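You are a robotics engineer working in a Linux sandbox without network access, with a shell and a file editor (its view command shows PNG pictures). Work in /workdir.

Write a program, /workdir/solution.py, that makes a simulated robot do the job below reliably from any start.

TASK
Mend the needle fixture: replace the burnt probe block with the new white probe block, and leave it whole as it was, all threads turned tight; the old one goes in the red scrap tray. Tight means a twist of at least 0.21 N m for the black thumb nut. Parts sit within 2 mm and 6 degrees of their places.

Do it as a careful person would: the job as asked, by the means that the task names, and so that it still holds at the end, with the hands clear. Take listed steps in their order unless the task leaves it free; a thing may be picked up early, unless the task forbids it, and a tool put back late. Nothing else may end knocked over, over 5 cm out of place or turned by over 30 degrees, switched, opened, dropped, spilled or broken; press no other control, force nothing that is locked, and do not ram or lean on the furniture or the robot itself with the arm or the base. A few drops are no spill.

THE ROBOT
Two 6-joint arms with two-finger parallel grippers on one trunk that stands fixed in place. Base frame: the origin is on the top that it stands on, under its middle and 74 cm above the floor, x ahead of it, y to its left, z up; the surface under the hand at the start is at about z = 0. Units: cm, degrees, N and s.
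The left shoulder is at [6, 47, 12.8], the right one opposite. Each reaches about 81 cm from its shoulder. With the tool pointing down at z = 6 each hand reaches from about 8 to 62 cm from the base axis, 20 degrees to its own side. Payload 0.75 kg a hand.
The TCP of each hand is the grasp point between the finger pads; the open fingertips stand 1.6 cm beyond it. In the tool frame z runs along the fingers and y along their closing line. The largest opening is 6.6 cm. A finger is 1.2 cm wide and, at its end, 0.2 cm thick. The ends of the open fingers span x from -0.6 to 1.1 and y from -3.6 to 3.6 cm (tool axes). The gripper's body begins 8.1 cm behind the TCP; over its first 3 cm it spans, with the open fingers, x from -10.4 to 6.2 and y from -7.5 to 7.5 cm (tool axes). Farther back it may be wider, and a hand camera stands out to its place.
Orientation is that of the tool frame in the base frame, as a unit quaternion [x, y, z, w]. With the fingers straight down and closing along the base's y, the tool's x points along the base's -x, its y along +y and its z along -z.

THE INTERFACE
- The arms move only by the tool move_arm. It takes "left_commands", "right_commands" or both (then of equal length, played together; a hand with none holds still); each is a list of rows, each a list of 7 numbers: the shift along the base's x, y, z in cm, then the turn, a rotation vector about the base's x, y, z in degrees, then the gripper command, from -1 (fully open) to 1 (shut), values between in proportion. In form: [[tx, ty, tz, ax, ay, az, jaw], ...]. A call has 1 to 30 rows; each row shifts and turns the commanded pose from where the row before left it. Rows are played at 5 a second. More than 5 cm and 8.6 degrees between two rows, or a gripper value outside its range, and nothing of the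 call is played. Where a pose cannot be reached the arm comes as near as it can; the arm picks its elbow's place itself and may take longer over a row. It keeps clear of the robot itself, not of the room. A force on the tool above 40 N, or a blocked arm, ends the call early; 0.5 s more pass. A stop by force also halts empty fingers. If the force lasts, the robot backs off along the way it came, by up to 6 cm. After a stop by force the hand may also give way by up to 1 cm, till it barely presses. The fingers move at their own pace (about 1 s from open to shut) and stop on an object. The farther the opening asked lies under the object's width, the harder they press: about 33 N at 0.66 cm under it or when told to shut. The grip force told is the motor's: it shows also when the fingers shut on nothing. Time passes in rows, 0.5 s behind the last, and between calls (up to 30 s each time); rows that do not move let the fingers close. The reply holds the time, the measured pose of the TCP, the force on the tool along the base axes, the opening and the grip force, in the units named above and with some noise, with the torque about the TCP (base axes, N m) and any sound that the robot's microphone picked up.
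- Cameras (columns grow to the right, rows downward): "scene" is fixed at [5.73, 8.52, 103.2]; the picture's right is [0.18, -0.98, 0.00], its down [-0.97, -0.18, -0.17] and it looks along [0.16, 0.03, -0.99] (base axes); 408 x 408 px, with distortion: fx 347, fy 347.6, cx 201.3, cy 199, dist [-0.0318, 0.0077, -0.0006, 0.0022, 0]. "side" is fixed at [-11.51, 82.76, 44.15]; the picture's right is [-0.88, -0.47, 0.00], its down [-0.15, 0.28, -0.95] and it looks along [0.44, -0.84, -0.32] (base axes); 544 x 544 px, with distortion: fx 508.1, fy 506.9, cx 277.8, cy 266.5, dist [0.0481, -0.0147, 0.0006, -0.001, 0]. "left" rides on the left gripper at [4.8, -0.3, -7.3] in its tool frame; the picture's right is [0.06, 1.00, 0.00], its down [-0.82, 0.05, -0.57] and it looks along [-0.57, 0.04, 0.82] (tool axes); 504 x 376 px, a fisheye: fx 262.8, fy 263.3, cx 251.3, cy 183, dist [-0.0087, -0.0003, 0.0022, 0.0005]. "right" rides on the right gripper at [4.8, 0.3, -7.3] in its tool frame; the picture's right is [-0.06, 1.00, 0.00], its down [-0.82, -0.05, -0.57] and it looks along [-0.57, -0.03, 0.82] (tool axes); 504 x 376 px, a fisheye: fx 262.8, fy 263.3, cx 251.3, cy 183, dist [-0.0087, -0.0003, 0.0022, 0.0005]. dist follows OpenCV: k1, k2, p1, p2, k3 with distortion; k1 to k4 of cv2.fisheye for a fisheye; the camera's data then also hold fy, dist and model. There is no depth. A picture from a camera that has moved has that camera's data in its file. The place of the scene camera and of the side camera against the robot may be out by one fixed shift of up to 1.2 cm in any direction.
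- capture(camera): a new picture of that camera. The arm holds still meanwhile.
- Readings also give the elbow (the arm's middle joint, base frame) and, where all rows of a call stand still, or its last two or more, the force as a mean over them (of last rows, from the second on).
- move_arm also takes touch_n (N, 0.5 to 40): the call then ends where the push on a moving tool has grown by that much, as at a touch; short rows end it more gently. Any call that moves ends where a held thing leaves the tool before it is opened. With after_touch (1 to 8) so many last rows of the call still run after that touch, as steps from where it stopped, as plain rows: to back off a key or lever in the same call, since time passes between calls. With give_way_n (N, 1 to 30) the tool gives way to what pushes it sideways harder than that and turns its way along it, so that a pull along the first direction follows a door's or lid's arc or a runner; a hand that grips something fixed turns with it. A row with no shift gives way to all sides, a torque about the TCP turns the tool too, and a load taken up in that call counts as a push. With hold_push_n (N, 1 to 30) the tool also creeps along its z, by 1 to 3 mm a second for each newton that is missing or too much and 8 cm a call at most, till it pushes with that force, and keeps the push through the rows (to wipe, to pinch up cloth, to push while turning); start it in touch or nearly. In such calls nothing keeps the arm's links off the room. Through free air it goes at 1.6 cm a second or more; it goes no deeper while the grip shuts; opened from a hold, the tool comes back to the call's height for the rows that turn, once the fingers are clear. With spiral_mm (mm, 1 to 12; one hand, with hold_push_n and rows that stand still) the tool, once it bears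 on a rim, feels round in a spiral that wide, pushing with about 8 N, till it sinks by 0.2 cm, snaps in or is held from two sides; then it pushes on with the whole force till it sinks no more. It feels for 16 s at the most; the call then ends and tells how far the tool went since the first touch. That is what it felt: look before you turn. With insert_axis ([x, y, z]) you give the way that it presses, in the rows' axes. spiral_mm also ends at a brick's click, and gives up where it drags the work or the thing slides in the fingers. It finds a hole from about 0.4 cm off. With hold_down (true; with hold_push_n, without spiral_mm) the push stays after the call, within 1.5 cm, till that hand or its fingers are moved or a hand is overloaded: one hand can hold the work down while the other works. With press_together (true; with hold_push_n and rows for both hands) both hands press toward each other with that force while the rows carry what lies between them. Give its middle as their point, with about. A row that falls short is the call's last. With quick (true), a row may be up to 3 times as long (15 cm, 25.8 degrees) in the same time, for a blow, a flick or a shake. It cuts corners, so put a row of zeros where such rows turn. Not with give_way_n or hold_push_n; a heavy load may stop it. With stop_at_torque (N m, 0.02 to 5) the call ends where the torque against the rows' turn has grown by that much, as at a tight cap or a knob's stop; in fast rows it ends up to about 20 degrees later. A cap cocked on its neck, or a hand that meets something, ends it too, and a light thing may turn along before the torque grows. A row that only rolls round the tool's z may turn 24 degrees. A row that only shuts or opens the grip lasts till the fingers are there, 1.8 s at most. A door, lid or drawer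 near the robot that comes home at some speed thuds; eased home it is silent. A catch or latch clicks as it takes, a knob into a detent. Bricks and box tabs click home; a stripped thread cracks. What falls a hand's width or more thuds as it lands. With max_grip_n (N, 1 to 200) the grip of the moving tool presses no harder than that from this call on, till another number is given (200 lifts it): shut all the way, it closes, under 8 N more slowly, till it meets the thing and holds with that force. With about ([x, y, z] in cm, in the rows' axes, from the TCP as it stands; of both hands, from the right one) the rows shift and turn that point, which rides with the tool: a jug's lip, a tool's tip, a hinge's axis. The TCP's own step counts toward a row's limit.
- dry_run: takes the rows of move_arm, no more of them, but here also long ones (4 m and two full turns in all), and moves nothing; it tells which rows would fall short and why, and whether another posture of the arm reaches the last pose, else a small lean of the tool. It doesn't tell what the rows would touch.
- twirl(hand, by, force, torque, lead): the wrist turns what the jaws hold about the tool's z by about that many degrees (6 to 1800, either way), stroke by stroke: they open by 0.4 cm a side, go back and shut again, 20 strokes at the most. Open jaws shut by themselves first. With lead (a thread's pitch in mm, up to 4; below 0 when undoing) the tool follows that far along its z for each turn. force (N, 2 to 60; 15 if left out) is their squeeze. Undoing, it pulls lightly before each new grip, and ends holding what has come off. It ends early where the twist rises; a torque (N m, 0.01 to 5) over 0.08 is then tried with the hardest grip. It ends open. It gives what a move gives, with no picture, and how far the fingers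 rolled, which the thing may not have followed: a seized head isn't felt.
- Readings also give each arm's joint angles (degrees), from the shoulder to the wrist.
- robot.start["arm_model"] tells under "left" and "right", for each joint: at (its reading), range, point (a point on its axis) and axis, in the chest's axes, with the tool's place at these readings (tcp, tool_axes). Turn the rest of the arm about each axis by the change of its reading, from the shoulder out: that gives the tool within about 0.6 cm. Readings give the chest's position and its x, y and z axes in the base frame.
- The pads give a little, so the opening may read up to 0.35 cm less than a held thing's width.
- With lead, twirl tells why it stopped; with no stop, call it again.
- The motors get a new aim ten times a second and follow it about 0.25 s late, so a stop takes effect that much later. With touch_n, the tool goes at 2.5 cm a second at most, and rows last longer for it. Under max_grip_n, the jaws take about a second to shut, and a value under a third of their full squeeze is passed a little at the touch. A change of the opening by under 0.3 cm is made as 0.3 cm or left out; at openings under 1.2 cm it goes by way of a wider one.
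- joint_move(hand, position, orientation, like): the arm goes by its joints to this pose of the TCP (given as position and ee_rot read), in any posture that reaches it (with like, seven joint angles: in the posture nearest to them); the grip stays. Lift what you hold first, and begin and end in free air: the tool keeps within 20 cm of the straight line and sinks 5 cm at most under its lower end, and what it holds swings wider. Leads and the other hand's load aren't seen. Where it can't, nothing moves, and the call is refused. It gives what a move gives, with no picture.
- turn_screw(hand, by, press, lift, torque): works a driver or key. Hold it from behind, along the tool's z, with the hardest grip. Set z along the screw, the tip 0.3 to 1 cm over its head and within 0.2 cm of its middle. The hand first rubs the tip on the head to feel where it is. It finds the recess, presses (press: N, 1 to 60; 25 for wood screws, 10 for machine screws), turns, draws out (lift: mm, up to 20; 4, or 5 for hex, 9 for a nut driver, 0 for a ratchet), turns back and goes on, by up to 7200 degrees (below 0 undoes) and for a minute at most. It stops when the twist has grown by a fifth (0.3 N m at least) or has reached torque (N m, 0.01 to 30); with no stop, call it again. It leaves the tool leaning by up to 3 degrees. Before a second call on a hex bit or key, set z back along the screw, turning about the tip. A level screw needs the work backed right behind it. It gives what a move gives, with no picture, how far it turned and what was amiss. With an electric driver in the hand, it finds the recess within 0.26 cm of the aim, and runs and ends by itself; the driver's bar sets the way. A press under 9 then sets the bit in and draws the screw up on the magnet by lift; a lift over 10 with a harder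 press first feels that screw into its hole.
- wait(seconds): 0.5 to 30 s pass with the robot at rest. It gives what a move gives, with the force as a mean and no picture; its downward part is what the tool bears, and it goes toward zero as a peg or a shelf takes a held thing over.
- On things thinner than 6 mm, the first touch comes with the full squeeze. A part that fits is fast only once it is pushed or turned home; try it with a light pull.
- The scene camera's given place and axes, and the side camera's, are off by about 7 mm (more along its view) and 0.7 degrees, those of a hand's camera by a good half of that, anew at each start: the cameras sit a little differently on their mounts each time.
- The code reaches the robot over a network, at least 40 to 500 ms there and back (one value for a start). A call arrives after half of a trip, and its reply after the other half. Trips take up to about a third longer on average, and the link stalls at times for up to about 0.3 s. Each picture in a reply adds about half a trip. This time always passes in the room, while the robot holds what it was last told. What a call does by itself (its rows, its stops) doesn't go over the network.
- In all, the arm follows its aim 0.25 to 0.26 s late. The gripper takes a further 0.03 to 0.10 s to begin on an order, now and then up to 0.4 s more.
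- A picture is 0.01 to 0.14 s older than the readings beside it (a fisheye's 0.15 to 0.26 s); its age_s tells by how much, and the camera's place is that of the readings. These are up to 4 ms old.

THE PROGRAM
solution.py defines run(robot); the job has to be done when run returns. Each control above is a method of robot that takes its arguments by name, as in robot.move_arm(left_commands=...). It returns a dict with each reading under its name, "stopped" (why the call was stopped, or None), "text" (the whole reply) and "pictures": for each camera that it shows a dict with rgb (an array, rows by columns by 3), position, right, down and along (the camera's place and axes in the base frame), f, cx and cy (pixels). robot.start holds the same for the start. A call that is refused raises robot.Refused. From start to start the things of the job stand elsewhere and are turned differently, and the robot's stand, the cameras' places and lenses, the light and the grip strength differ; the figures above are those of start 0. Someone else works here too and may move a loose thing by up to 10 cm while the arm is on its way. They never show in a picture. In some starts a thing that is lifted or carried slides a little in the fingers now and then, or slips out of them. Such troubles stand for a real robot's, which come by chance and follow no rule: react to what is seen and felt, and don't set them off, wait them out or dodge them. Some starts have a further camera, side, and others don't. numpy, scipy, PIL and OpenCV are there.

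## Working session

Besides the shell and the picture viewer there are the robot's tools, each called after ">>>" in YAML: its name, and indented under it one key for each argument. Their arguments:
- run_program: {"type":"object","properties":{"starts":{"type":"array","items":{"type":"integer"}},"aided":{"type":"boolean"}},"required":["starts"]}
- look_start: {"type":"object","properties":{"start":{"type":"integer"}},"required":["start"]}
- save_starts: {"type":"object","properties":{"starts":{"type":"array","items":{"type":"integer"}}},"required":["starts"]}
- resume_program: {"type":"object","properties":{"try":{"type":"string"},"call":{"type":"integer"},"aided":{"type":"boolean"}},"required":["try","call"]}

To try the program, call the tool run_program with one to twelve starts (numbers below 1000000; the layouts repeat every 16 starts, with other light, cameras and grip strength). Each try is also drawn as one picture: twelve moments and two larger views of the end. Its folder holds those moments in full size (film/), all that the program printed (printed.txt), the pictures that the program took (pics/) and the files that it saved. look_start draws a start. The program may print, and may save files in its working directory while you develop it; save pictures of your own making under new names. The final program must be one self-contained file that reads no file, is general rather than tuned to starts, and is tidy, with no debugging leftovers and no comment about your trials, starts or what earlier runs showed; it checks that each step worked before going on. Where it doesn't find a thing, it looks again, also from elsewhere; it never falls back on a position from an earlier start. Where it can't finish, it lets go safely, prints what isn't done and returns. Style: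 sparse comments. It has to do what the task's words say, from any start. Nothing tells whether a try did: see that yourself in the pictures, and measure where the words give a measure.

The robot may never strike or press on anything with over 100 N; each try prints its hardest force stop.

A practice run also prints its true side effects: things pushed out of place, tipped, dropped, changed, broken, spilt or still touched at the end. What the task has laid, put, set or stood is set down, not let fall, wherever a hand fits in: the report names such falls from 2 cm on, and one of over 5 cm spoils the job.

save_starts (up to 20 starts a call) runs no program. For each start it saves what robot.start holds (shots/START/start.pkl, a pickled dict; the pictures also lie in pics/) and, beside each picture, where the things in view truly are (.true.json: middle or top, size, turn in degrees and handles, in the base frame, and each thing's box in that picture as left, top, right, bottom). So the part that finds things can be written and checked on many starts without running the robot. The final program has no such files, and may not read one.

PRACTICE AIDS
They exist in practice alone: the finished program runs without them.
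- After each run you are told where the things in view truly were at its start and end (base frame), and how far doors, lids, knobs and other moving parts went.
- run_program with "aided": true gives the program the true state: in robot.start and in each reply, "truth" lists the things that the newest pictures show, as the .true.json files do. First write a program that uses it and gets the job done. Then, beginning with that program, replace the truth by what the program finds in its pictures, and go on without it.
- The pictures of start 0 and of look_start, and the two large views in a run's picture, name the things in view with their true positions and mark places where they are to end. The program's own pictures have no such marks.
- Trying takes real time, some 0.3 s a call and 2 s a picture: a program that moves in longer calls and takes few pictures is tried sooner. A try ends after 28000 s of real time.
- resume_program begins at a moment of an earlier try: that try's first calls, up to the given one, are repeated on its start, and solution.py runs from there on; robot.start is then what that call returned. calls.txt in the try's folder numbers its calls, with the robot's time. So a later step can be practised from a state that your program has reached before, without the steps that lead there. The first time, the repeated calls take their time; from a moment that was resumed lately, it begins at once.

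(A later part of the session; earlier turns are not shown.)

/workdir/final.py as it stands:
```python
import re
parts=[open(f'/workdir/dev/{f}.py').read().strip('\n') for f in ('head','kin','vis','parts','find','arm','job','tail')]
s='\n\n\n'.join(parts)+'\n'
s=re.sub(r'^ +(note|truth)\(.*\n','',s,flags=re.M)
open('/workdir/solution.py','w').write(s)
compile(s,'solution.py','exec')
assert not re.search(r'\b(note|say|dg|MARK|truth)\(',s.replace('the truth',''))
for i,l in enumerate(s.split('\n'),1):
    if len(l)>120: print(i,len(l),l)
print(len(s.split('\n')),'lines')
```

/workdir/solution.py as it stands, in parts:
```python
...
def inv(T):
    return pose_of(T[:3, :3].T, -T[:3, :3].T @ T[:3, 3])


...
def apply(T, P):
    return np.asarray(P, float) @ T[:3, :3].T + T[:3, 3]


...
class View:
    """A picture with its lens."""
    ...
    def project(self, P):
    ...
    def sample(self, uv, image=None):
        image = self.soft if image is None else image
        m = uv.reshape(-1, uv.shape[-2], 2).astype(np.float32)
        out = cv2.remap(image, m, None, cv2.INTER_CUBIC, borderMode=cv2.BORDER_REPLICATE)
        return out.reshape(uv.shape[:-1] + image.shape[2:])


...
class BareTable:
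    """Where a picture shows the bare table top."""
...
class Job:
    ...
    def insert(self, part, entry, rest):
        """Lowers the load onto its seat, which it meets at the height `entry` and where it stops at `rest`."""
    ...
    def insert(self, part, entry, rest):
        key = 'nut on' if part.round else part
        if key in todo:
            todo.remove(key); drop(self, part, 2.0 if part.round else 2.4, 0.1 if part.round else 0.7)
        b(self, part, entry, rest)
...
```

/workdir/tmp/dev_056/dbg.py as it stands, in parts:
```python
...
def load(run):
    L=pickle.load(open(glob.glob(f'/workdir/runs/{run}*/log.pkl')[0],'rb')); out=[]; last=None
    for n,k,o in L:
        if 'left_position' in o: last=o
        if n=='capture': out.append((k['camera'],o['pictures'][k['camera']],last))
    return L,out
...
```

```bash
cd /workdir && cat > tmp/now1.py <<'E'
import sys,pickle,glob
sys.path.insert(0,'/workdir')
import solution as S, numpy as np, cv2
tiles=[]
for run in sys.argv[1:]:
    L=pickle.load(open(f'/workdir/runs/{run}/log.pkl','rb'))
    pics=[o['pictures']['scene'] for n,k,o in L if n=='capture' and k['camera']=='scene']
    for p in (pics[-3],pics[-1]):
        v=S.View(p); b=S.BareTable(v,v.given)
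        steps=np.arange(-50,50.1,.25); P=np.stack(np.meshgrid(25+steps,steps,[0],indexing='xy'),-1)[:,:,0]
        im=v.sample(v.project(S.apply(S.inv(v.given),P)),v.rgb).clip(0,255)
        im[...,1]=np.where(b.depth>2.5,im[...,1]*.5+127,im[...,1]); im[...,2]=np.where((b.depth>0)&(b.depth<=2.5),255,im[...,2])
        tiles.append(im[40:360,80:290].transpose(1,0,2)[::-1,::-1].astype(np.uint8))
rows=[np.hstack(tiles[i:i+4]) for i in range(0,len(tiles),4)]
cv2.imwrite('/workdir/tmp/a.png',np.vstack(rows)[...,::-1])
E
python3 tmp/now1.py 060_start314 060_start2 060_start4 060_start7 060_start9 060_start12; grep -h "spot " runs/060_start*/notes.txt | cut -c1-80
```

```text
[73 156] spot thumb nut 1.99 [27.  31.   0.  87.7  0. ]
[176 348] spot guide plate 4.63 [   8.     20.      0.   -124.87    0.  ]
[30 56] spot white block 3.22 [ 17.     8.     0.   139.39   0.  ]
[97 177] spot thumb nut 1.58 [28.   25.    0.   89.27  0.  ]
[173 303] spot thumb nut 2.05 [  25.    -19.      0.   -170.06    0.  ]
[207 351] spot guide plate 3.62 [  12.     20.      0.   -151.46    0.  ]
[30 57] spot white block 2.39 [15.   -7.    0.   -5.86  0.  ]
[98 177] spot thumb nut 1.61 [30.   31.    0.   98.93  0.  ]
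[172 308] spot thumb nut 1.23 [22.   26.    0.   84.23  0.  ]
[225 375] spot burnt block 1.44 [ 22.     6.     0.   -94.43   0.  ]
[30 55] spot white block 11.31 [ 13.     8.     0.   140.42   0.  ]
[105 186] spot thumb nut 1.56 [29.   27.    0.   95.22  0.  ]
[180 311] spot thumb nut 1.89 [  30.    -16.      0.   -171.04    0.  ]
[213 356] spot guide plate 2.41 [ 19.    23.     0.   -92.83   0.  ]
[33 66] spot white block 20.53 [ 26.    -5.     0.   179.57   0.  ]
[105 201] spot thumb nut 1.53 [33.   24.    0.   94.48  0.  ]
[177 331] spot thumb nut 1.99 [ 32.  -20.    0.  178.4   0. ]
[208 378] spot guide plate 2.33 [ 20.    20.     0.   -84.61   0.  ]
[30 54] spot white block 1.88 [16.    2.    0.   89.74  0.  ]
[101 181] spot thumb nut 2.26 [  5.    19.     0.   132.24   0.  ]
[171 305] spot thumb nut 3.76 [ 11.    13.     0.   147.34   0.  ]
[200 348] spot guide plate 11.80 [ 28.    37.     0.   -25.63   0.  ]
[226 379] spot burnt block 4.56 [  25.     -3.      0.   -146.18    0.  ]
```

View /workdir/tmp/a.png

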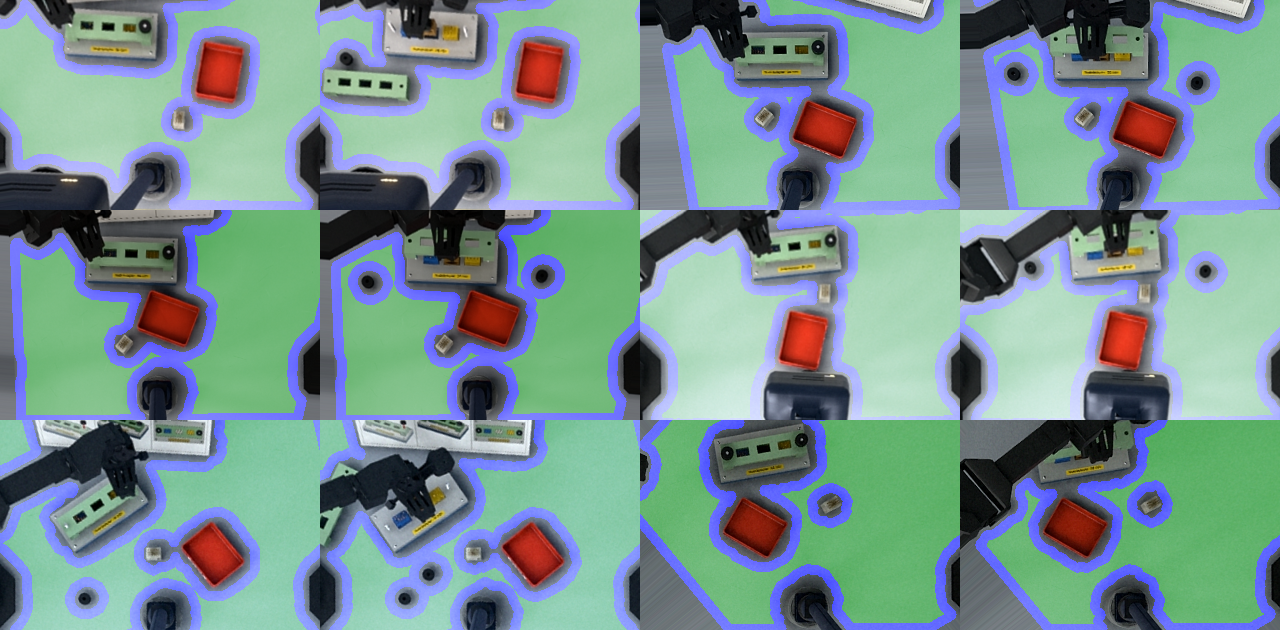

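```bash
cd /workdir && python3 final.py && cp solution.py tmp/final_h.py && diff tmp/final_g.py tmp/final_h.py | grep -c '^[<>]'
```

```text
1885 lines
51
```

>>> run_program:
  starts: [314,316,317,318,319,320,321,322,323,324,325,326]

```text
start 314: the program ran to its end; ended at 779 s after 485 calls; force stops 0; side effects: none; picture: runs/061_start314/film.png
truly, at the start (base frame, cm): needle fixture middle [35.7, 10.3, 3.5], turned -92.0 degrees; blue probe block middle [35.6, 15.3, 3.9], turned -92.0 degrees; white probe block middle [11.8, -27.7, 2.1], turned -170.0 degrees; yellow probe block middle [35.2, 5.3, 3.9], turned -92.0 degrees; green guide plate middle [35.4, 10.3, 4.3], turned -92.0 degrees; black thumb nut middle [35.8, 19.1, 6.4], turned -92.0 degrees; black thumb nut middle [35.0, 1.5, 6.4], turned -92.0 degrees; burnt probe block middle [35.4, 10.3, 3.9], turned -92.0 degrees; red scrap tray top [26.7, -16.2, 0.4], turned -9.0 degrees; red scrap tray middle [26.7, -16.2, 1.4], turned -9.0 degrees; fixture leaflet middle [55.0, 4.6, 13.3], turned -85.0 degrees
truly, at the end (base frame, cm): needle fixture middle [35.7, 10.2, 3.5], turned -92.0 degrees; blue probe block middle [35.5, 15.2, 3.9], turned -92.0 degrees; white probe block middle [35.3, 10.2, 3.9], turned 88.0 degrees; yellow probe block middle [35.2, 5.2, 3.9], turned -92.0 degrees; green guide plate middle [35.4, 10.1, 4.3], turned -92.0 degrees; black thumb nut middle [35.6, 19.0, 6.4], turned 76.0 degrees; black thumb nut middle [35.1, 1.4, 6.4], turned -102.0 degrees; burnt probe block middle [26.7, -16.5, 2.5], turned -99.0 degrees; red scrap tray top [26.7, -16.2, 0.4], turned -9.0 degrees; red scrap tray middle [26.7, -16.2, 1.4], turned -9.0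 degrees; needle bin middle [63.5, 47.0, 3.0], turned -90.0 degrees
stopped in row 7 (left hand): the held thing left the tool; the commanded pose is now the measured one
nut tightened to 0.44 N m as read
nut tightened to 0.37 N m as read
The fixture is mended.

start 316: the program ran to its end; ended at 705 s after 394 calls; force stops 0; side effects: none; picture: runs/061_start316/film.png
truly, at the start (base frame, cm): needle fixture middle [38.0, 10.9, 3.5], turned -80.0 degrees; blue probe block middle [36.8, 15.7, 3.9], turned -80.0 degrees; white probe block middle [25.2, -6.4, 2.1], turned 119.0 degrees; yellow probe block middle [38.5, 5.9, 3.9], turned -80.0 degrees; green guide plate middle [37.7, 10.8, 4.3], turned -80.0 degrees; black thumb nut middle [36.2, 19.5, 6.4], turned -80.0 degrees; black thumb nut middle [39.2, 2.1, 6.4], turned -80.0 degrees; burnt probe block middle [37.7, 10.8, 3.9], turned -80.0 degrees; red scrap tray top [19.5, 12.5, 0.4], turned 60.0 degrees; fixture leaflet middle [60.1, -2.8, 13.3], turned -85.0 degrees; red scrap tray middle [19.5, 12.5, 1.4], turned 60.0 degrees
truly, at the end (base frame, cm): needle fixture middle [37.7, 10.9, 3.5], turned -82.0 degrees; blue probe block middle [36.7, 15.8, 3.9], turned -82.0 degrees; white probe block middle [37.3, 10.9, 3.9], turned 97.0 degrees; yellow probe block middle [38.0, 5.9, 3.9], turned -82.0 degrees; green guide plate middle [37.4, 10.9, 4.3], turned -82.0 degrees; black thumb nut middle [36.2, 19.6, 6.4], turned 85.0 degrees; black thumb nut middle [38.5, 2.1, 6.4], turned -88.0 degrees; burnt probe block middle [19.6, 12.5, 2.5], turned -120.0 degrees; red scrap tray top [19.5, 12.4, 0.4], turned 60.0 degrees; red scrap tray middle [19.5, 12.4, 1.4],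 turned 60.0 degrees; needle bin middle [63.5, 57.0, 3.0], turned -90.0 degrees
nut tightened to 0.37 N m as read
nut tightened to 0.38 N m as read
The fixture is mended.

start 317: the program ran to its end; ended at 856 s after 471 calls; force stops 0; side effects: none; picture: runs/061_start317/film.png
truly, at the start (base frame, cm): needle fixture middle [28.4, 8.3, 3.5], turned -135.0 degrees; blue probe block middle [31.7, 12.1, 3.9], turned -135.0 degrees; white probe block middle [17.3, -24.1, 2.1], turned -89.0 degrees; yellow probe block middle [24.5, 5.1, 3.9], turned -135.0 degrees; green guide plate middle [28.1, 8.6, 4.3], turned -135.0 degrees; black thumb nut middle [34.4, 14.8, 6.4], turned -135.0 degrees; black thumb nut middle [21.8, 2.4, 6.4], turned -135.0 degrees; burnt probe block middle [28.1, 8.6, 3.9], turned -135.0 degrees; red scrap tray top [34.5, -15.7, 0.4], turned 95.0 degrees; red scrap tray middle [34.5, -15.7, 1.4], turned 95.0 degrees; fixture leaflet middle [53.7, -0.3, 13.3], turned -93.0 degrees
truly, at the end (base frame, cm): needle fixture middle [28.1, 8.6, 3.5], turned -135.0 degrees; blue probe block middle [31.4, 12.4, 3.9], turned -135.0 degrees; white probe block middle [27.9, 8.9, 3.9], turned -135.0 degrees; yellow probe block middle [24.4, 5.3, 3.9], turned -135.0 degrees; green guide plate middle [27.9, 8.9, 4.3], turned -135.0 degrees; black thumb nut middle [34.1, 15.1, 6.4], turned 96.0 degrees; black thumb nut middle [21.7, 2.6, 6.4], turned 37.0 degrees; burnt probe block middle [34.5, -15.9, 2.5], turned 95.0 degrees; red scrap tray top [34.5, -15.7, 0.4], turned 95.0 degrees; red scrap tray middle [34.5, -15.7, 1.4], turned 95.0 degrees; needle bin middle [58.5, 47.0, 3.0], turned -90.0 degrees
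nut tightened to 0.43 N m as read
nut tightened to 0.39 N m as read
The fixture is mended.

start 318: the program ran to its end; ended at 929 s after 451 calls; force stops 0; side effects: none; picture: runs/061_start318/film.png
truly, at the start (base frame, cm): needle fixture middle [28.9, 15.3, 3.5], turned -131.0 degrees; blue probe block middle [31.9, 19.3, 3.9], turned -131.0 degrees; white probe block middle [26.5, -18.7, 2.1], turned -132.0 degrees; yellow probe block middle [25.4, 11.7, 3.9], turned -131.0 degrees; green guide plate middle [28.7, 15.5, 4.3], turned -131.0 degrees; black thumb nut middle [34.4, 22.2, 6.4], turned -131.0 degrees; black thumb nut middle [22.9, 8.8, 6.4], turned -131.0 degrees; burnt probe block middle [28.7, 15.5, 3.9], turned -131.0 degrees; red scrap tray top [10.3, -16.3, 0.4], turned 69.0 degrees; fixture leaflet middle [53.6, 4.3, 13.3], turned -84.0 degrees; red scrap tray middle [10.3, -16.3, 1.4], turned 69.0 degrees
truly, at the end (base frame, cm): needle fixture middle [28.6, 15.6, 3.5], turned -130.0 degrees; blue probe block middle [31.6, 19.7, 3.9], turned -130.0 degrees; white probe block middle [28.4, 15.8, 3.9], turned -130.0 degrees; yellow probe block middle [25.1, 12.0, 3.9], turned -130.0 degrees; green guide plate middle [28.3, 15.8, 4.3], turned -130.0 degrees; black thumb nut middle [34.0, 22.6, 6.4], turned -172.0 degrees; black thumb nut middle [22.7, 9.1, 6.4], turned 167.0 degrees; burnt probe block middle [10.4, -16.9, 2.5], turned -111.0 degrees; red scrap tray top [10.3, -16.3, 0.4], turned 69.0 degrees; red scrap tray middle [10.3, -16.3, 1.4], turned 69.0 degrees; needle bin middle [58.5, 57.0, 3.0], turned -90.0 degrees
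nut tightened to 0.38 N m as read
nut tightened to 0.46 N m as read
The fixture is mended.

start 319: the program ran to its end; ended at 676 s after 416 calls; force stops 0; side effects: none; picture: runs/061_start319/film.png
truly, at the start (base frame, cm): needle fixture middle [34.4, -3.1, 3.5], turned -94.0 degrees; blue probe block middle [34.3, 2.0, 3.9], turned -94.0 degrees; white probe block middle [4.7, -11.4, 2.1], turned -160.0 degrees; yellow probe block middle [33.7, -8.0, 3.9], turned -94.0 degrees; green guide plate middle [34.0, -3.0, 4.3], turned -94.0 degrees; black thumb nut middle [34.6, 5.8, 6.4], turned -94.0 degrees; black thumb nut middle [33.5, -11.8, 6.4], turned -94.0 degrees; burnt probe block middle [34.0, -3.0, 3.9], turned -94.0 degrees; red scrap tray top [17.8, -6.1, 0.4], turned -121.0 degrees; fixture leaflet middle [60.7, -2.9, 13.3], turned -89.0 degrees; red scrap tray middle [17.8, -6.1, 1.4], turned -121.0 degrees
truly, at the end (base frame, cm): needle fixture middle [34.2, -3.0, 3.5], turned -94.0 degrees; blue probe block middle [34.2, 2.0, 3.9], turned -94.0 degrees; white probe block middle [33.8, -3.0, 3.9], turned -94.0 degrees; yellow probe block middle [33.5, -8.0, 3.9], turned -94.0 degrees; green guide plate middle [33.9, -2.9, 4.3], turned -94.0 degrees; black thumb nut middle [34.5, 5.8, 6.4], turned 39.0 degrees; black thumb nut middle [33.2, -11.8, 6.4], turned 42.0 degrees; burnt probe block middle [17.7, -6.4, 2.5], turned -121.0 degrees; red scrap tray top [17.9, -6.1, 0.4], turned -121.0 degrees; needle bin middle [63.5, 42.0, 3.0], turned -90.0 degrees; red scrap tray middle [17.9, -6.1, 1.4], turned -121.0 degrees
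nut tightened to 0.46 N m as read
nut tightened to 0.38 N m as read
The fixture is mended.

start 320: the program ran to its end; ended at 726 s after 429 calls; force stops 0; side effects: none; picture: runs/061_start320/film.png
truly, at the start (base frame, cm): needle fixture middle [28.0, 20.5, 3.5], turned -90.0 degrees; blue probe block middle [27.7, 25.5, 3.9], turned -90.0 degrees; white probe block middle [20.7, 0.4, 2.1], turned -17.0 degrees; yellow probe block middle [27.7, 15.5, 3.9], turned -90.0 degrees; green guide plate middle [27.7, 20.5, 4.3], turned -90.0 degrees; black thumb nut middle [27.7, 29.3, 6.4], turned -90.0 degrees; black thumb nut middle [27.7, 11.7, 6.4], turned -90.0 degrees; burnt probe block middle [27.7, 20.5, 3.9], turned -90.0 degrees; red scrap tray top [21.9, -22.4, 0.4], turned -136.0 degrees; red scrap tray middle [21.9, -22.4, 1.4], turned -136.0 degrees; needle bin middle [58.5, 57.0, 3.0], turned -90.0 degrees; fixture leaflet middle [51.0, 3.0, 13.3], turned -94.0 degrees
truly, at the end (base frame, cm): needle fixture middle [27.8, 20.5, 3.5], turned -89.0 degrees; blue probe block middle [27.4, 25.5, 3.9], turned -89.0 degrees; white probe block middle [27.5, 20.5, 3.9], turned -90.0 degrees; yellow probe block middle [27.6, 15.5, 3.9], turned -89.0 degrees; green guide plate middle [27.5, 20.5, 4.3], turned -89.0 degrees; black thumb nut middle [27.3, 29.3, 6.4], turned 147.0 degrees; black thumb nut middle [27.6, 11.7, 6.4], turned 29.0 degrees; burnt probe block middle [21.7, -22.6, 2.5], turned -136.0 degrees; red scrap tray top [21.9, -22.4, 0.4], turned -136.0 degrees; red scrap tray middle [21.9, -22.4, 1.4], turned -136.0 degrees; needle bin middle [58.5, 57.0, 3.0], turned -90.0 degrees
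nut tightened to 0.38 N m as read
nut tightened to 0.38 N m as read
The fixture is mended.

start 321: the program ran to its end; ended at 775 s after 454 calls; force stops 0; side effects: none; picture: runs/061_start321/film.png
truly, at the start (base frame, cm): needle fixture middle [35.0, 8.2, 3.5], turned -101.0 degrees; blue probe block middle [35.5, 13.2, 3.9], turned -101.0 degrees; white probe block middle [13.5, -23.6, 2.1], turned -180.0 degrees; yellow probe block middle [33.7, 3.4, 3.9], turned -101.0 degrees; green guide plate middle [34.6, 8.3, 4.3], turned -101.0 degrees; black thumb nut middle [36.2, 16.9, 6.4], turned -101.0 degrees; black thumb nut middle [33.0, -0.4, 6.4], turned -101.0 degrees; burnt probe block middle [34.6, 8.3, 3.9], turned -101.0 degrees; red scrap tray top [17.7, -8.1, 0.4], turned -162.0 degrees; fixture leaflet middle [59.4, -4.6, 13.3], turned -90.0 degrees; red scrap tray middle [17.7, -8.1, 1.4], turned -162.0 degrees
truly, at the end (base frame, cm): needle fixture middle [34.7, 8.3, 3.5], turned -100.0 degrees; blue probe block middle [35.2, 13.3, 3.9], turned -100.0 degrees; white probe block middle [34.4, 8.4, 3.9], turned 80.0 degrees; yellow probe block middle [33.5, 3.5, 3.9], turned -100.0 degrees; green guide plate middle [34.3, 8.4, 4.3], turned -100.0 degrees; black thumb nut middle [35.9, 17.1, 6.4], turned 75.0 degrees; black thumb nut middle [32.9, -0.3, 6.4], turned -77.0 degrees; burnt probe block middle [17.9, -8.3, 2.5], turned -72.0 degrees; red scrap tray top [17.7, -8.1, 0.4], turned -162.0 degrees; needle bin middle [63.5, 52.0, 3.0], turned -90.0 degrees; red scrap tray middle [17.7, -8.1, 1.4], turned -162.0 degrees
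nut tightened to 0.44 N m as read
the thumb nut is not where it was
nut tightened to 0.41 N m as read
The fixture is mended.

start 322: the program ran to its end; ended at 726 s after 441 calls; force stops 0; side effects: none; picture: runs/061_start322/film.png
truly, at the start (base frame, cm): needle fixture middle [31.6, 3.9, 3.5], turned -90.0 degrees; blue probe block middle [31.3, 8.9, 3.9], turned -90.0 degrees; white probe block middle [24.2, -23.4, 2.1], turned 140.0 degrees; yellow probe block middle [31.3, -1.1, 3.9], turned -90.0 degrees; green guide plate middle [31.3, 3.9, 4.3], turned -90.0 degrees; black thumb nut middle [31.3, 12.7, 6.4], turned -90.0 degrees; black thumb nut middle [31.3, -4.9, 6.4], turned -90.0 degrees; burnt probe block middle [31.3, 3.9, 3.9], turned -90.0 degrees; red scrap tray top [13.7, -6.3, 0.4], turned -112.0 degrees; fixture leaflet middle [55.7, -12.8, 13.3], turned -106.0 degrees; red scrap tray middle [13.7, -6.3, 1.4], turned -112.0 degrees
truly, at the end (base frame, cm): needle fixture middle [31.6, 3.9, 3.5], turned -90.0 degrees; blue probe block middle [31.2, 8.9, 3.9], turned -90.0 degrees; white probe block middle [31.2, 3.9, 3.9], turned 90.0 degrees; yellow probe block middle [31.2, -1.1, 3.9], turned -90.0 degrees; green guide plate middle [31.1, 3.9, 4.3], turned -90.0 degrees; black thumb nut middle [31.2, 12.7, 6.4], turned 98.0 degrees; black thumb nut middle [31.2, -4.9, 6.4], turned 36.0 degrees; burnt probe block middle [13.4, -6.3, 2.5], turned -22.0 degrees; red scrap tray top [13.7, -6.3, 0.4], turned -112.0 degrees; needle bin middle [63.5, 42.0, 3.0], turned -90.0 degrees; fixture leaflet middle [55.7, -12.8, 13.3], turned -106.0 degrees; red scrap tray middle [13.7, -6.3, 1.4], turned -112.0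 degrees
nut tightened to 0.37 N m as read
nut tightened to 0.38 N m as read
The fixture is mended.

start 323: the program ran to its end; ended at 784 s after 466 calls; force stops 0; side effects: none; picture: runs/061_start323/film.png
truly, at the start (base frame, cm): needle fixture middle [30.1, 7.6, 3.5], turned -97.0 degrees; blue probe block middle [30.3, 12.6, 3.9], turned -97.0 degrees; white probe block middle [17.9, -17.5, 2.1], turned -36.0 degrees; yellow probe block middle [29.1, 2.6, 3.9], turned -97.0 degrees; green guide plate middle [29.7, 7.6, 4.3], turned -97.0 degrees; black thumb nut middle [30.8, 16.3, 6.4], turned -97.0 degrees; black thumb nut middle [28.7, -1.1, 6.4], turned -97.0 degrees; burnt probe block middle [29.7, 7.6, 3.9], turned -97.0 degrees; red scrap tray top [3.0, -12.2, 0.4], turned -2.0 degrees; fixture leaflet middle [51.0, 1.0, 13.3], turned -97.0 degrees; red scrap tray middle [3.0, -12.2, 1.4], turned -2.0 degrees
truly, at the end (base frame, cm): needle fixture middle [29.6, 7.6, 3.5], turned -96.0 degrees; blue probe block middle [29.8, 12.6, 3.9], turned -96.0 degrees; white probe block middle [29.3, 7.6, 3.9], turned -96.0 degrees; yellow probe block middle [28.8, 2.7, 3.9], turned -96.0 degrees; green guide plate middle [29.3, 7.5, 4.3], turned -96.0 degrees; black thumb nut middle [30.2, 16.4, 6.4], turned 34.0 degrees; black thumb nut middle [28.4, -1.1, 6.4], turned 36.0 degrees; burnt probe block middle [3.0, -13.1, 2.5], turned -2.0 degrees; red scrap tray top [3.0, -12.2, 0.4], turned -2.0 degrees; needle bin middle [58.5, 47.0, 3.0], turned -90.0 degrees; red scrap tray middle [3.0, -12.2, 1.4], turned -2.0 degrees
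nut tightened to 0.41 N m as read
nut tightened to 0.40 N m as read
The fixture is mended.

start 324: the program ran to its end; ended at 745 s after 417 calls; force stops 0; side effects: none; picture: runs/061_start324/film.png
truly, at the start (base frame, cm): needle fixture middle [33.9, 5.7, 3.5], turned -92.0 degrees; blue probe block middle [33.8, 10.7, 3.9], turned -92.0 degrees; white probe block middle [26.6, -15.9, 2.1], turned -54.0 degrees; yellow probe block middle [33.4, 0.8, 3.9], turned -92.0 degrees; green guide plate middle [33.6, 5.8, 4.3], turned -92.0 degrees; black thumb nut middle [34.0, 14.5, 6.4], turned -92.0 degrees; black thumb nut middle [33.2, -3.0, 6.4], turned -92.0 degrees; burnt probe block middle [33.6, 5.8, 3.9], turned -92.0 degrees; red scrap tray top [19.1, -2.9, 0.4], turned 69.0 degrees; fixture leaflet middle [53.8, 6.8, 13.3], turned -88.0 degrees; red scrap tray middle [19.1, -2.9, 1.4], turned 69.0 degrees
truly, at the end (base frame, cm): needle fixture middle [33.8, 5.7, 3.5], turned -93.0 degrees; blue probe block middle [33.7, 10.8, 3.9], turned -93.0 degrees; white probe block middle [33.5, 5.8, 3.9], turned -93.0 degrees; yellow probe block middle [33.2, 0.8, 3.9], turned -93.0 degrees; green guide plate middle [33.4, 5.8, 4.3], turned -93.0 degrees; black thumb nut middle [33.9, 14.6, 6.4], turned 103.0 degrees; black thumb nut middle [33.1, -3.0, 6.4], turned 51.0 degrees; burnt probe block middle [19.1, -2.8, 2.5], turned -111.0 degrees; red scrap tray top [19.1, -2.9, 0.4], turned 69.0 degrees; needle bin middle [63.5, 47.0, 3.0], turned -90.0 degrees; red scrap tray middle [19.1, -2.9, 1.4], turned 69.0 degrees; fixture leaflet middle [53.8, 6.8, 13.3], turned -88.0 degrees
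nut tightened to 0.41 N m as read
nut tightened to 0.39 N m as read
The fixture is mended.

start 325: the program ran to its end; ended at 915 s after 479 calls; force stops 0; side effects: none; picture: runs/061_start325/film.png
truly, at the start (base frame, cm): needle fixture middle [34.2, 1.5, 3.5], turned -98.0 degrees; blue probe block middle [34.5, 6.5, 3.9], turned -98.0 degrees; white probe block middle [32.5, -21.9, 2.1], turned 46.0 degrees; yellow probe block middle [33.1, -3.4, 3.9], turned -98.0 degrees; green guide plate middle [33.8, 1.5, 4.3], turned -98.0 degrees; black thumb nut middle [35.0, 10.3, 6.4], turned -98.0 degrees; black thumb nut middle [32.6, -7.2, 6.4], turned -98.0 degrees; burnt probe block middle [33.8, 1.5, 3.9], turned -98.0 degrees; red scrap tray top [15.9, -15.3, 0.4], turned -125.0 degrees; red scrap tray middle [15.9, -15.3, 1.4], turned -125.0 degrees; fixture leaflet middle [54.7, -8.0, 13.3], turned -89.0 degrees
truly, at the end (base frame, cm): needle fixture middle [34.1, 1.6, 3.5], turned -98.0 degrees; blue probe block middle [34.4, 6.6, 3.9], turned -98.0 degrees; white probe block middle [33.8, 1.7, 3.9], turned 82.0 degrees; yellow probe block middle [33.1, -3.3, 3.9], turned -98.0 degrees; green guide plate middle [33.8, 1.8, 4.3], turned -98.0 degrees; black thumb nut middle [34.9, 10.4, 6.4], turned 54.0 degrees; black thumb nut middle [32.6, -7.0, 6.4], turned 42.0 degrees; burnt probe block middle [16.0, -15.6, 2.5], turned -125.0 degrees; red scrap tray top [16.0, -15.3, 0.4], turned -125.0 degrees; needle bin middle [58.5, 42.0, 3.0], turned -90.0 degrees; red scrap tray middle [16.0, -15.3, 1.4], turned -125.0 degrees; fixture leaflet middle [54.7, -8.0, 13.3], turned -89.0 degrees
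nut tightened to 0.44 N m as read
nut tightened to 0.43 N m as read
The fixture is mended.

start 326: the program ran to its end; ended at 935 s after 464 calls; force stops 0; side effects: none; picture: runs/061_start326/film.png
truly, at the start (base frame, cm): needle fixture middle [22.2, 13.4, 3.5], turned -104.0 degrees; blue probe block middle [23.0, 18.3, 3.9], turned -104.0 degrees; white probe block middle [26.6, -12.3, 2.1], turned 66.0 degrees; yellow probe block middle [20.6, 8.6, 3.9], turned -104.0 degrees; green guide plate middle [21.8, 13.5, 4.3], turned -104.0 degrees; black thumb nut middle [23.9, 22.0, 6.4], turned -104.0 degrees; black thumb nut middle [19.8, 4.9, 6.4], turned -104.0 degrees; burnt probe block middle [21.8, 13.5, 3.9], turned -104.0 degrees; red scrap tray top [10.0, -13.9, 0.4], turned 94.0 degrees; fixture leaflet middle [46.1, -9.8, 13.3], turned -78.0 degrees; needle bin middle [58.5, 47.0, 3.0], turned -90.0 degrees; red scrap tray middle [10.0, -13.9, 1.4], turned 94.0 degrees
truly, at the end (base frame, cm): needle fixture middle [22.1, 13.5, 3.5], turned -104.0 degrees; blue probe block middle [23.0, 18.4, 3.9], turned -104.0 degrees; white probe block middle [21.8, 13.5, 3.9], turned 76.0 degrees; yellow probe block middle [20.6, 8.7, 3.9], turned -104.0 degrees; green guide plate middle [21.8, 13.6, 4.3], turned -104.0 degrees; black thumb nut middle [23.9, 22.1, 6.4], turned 147.0 degrees; black thumb nut middle [19.7, 5.0, 6.4], turned -4.0 degrees; burnt probe block middle [10.0, -15.4, 2.5], turned -176.0 degrees; red scrap tray top [10.0, -13.9, 0.4], turned 94.0 degrees; needle bin middle [58.5, 47.0, 3.0], turned -90.0 degrees; fixture leaflet middle [46.1, -9.8, 13.3], turned -78.0 degrees; red scrap tray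 middle [10.0, -13.9, 1.4], turned 94.0 degrees
the tray is out of reach
nut tightened to 0.38 N m as read
nut tightened to 0.37 N m as read
The fixture is mended.
```

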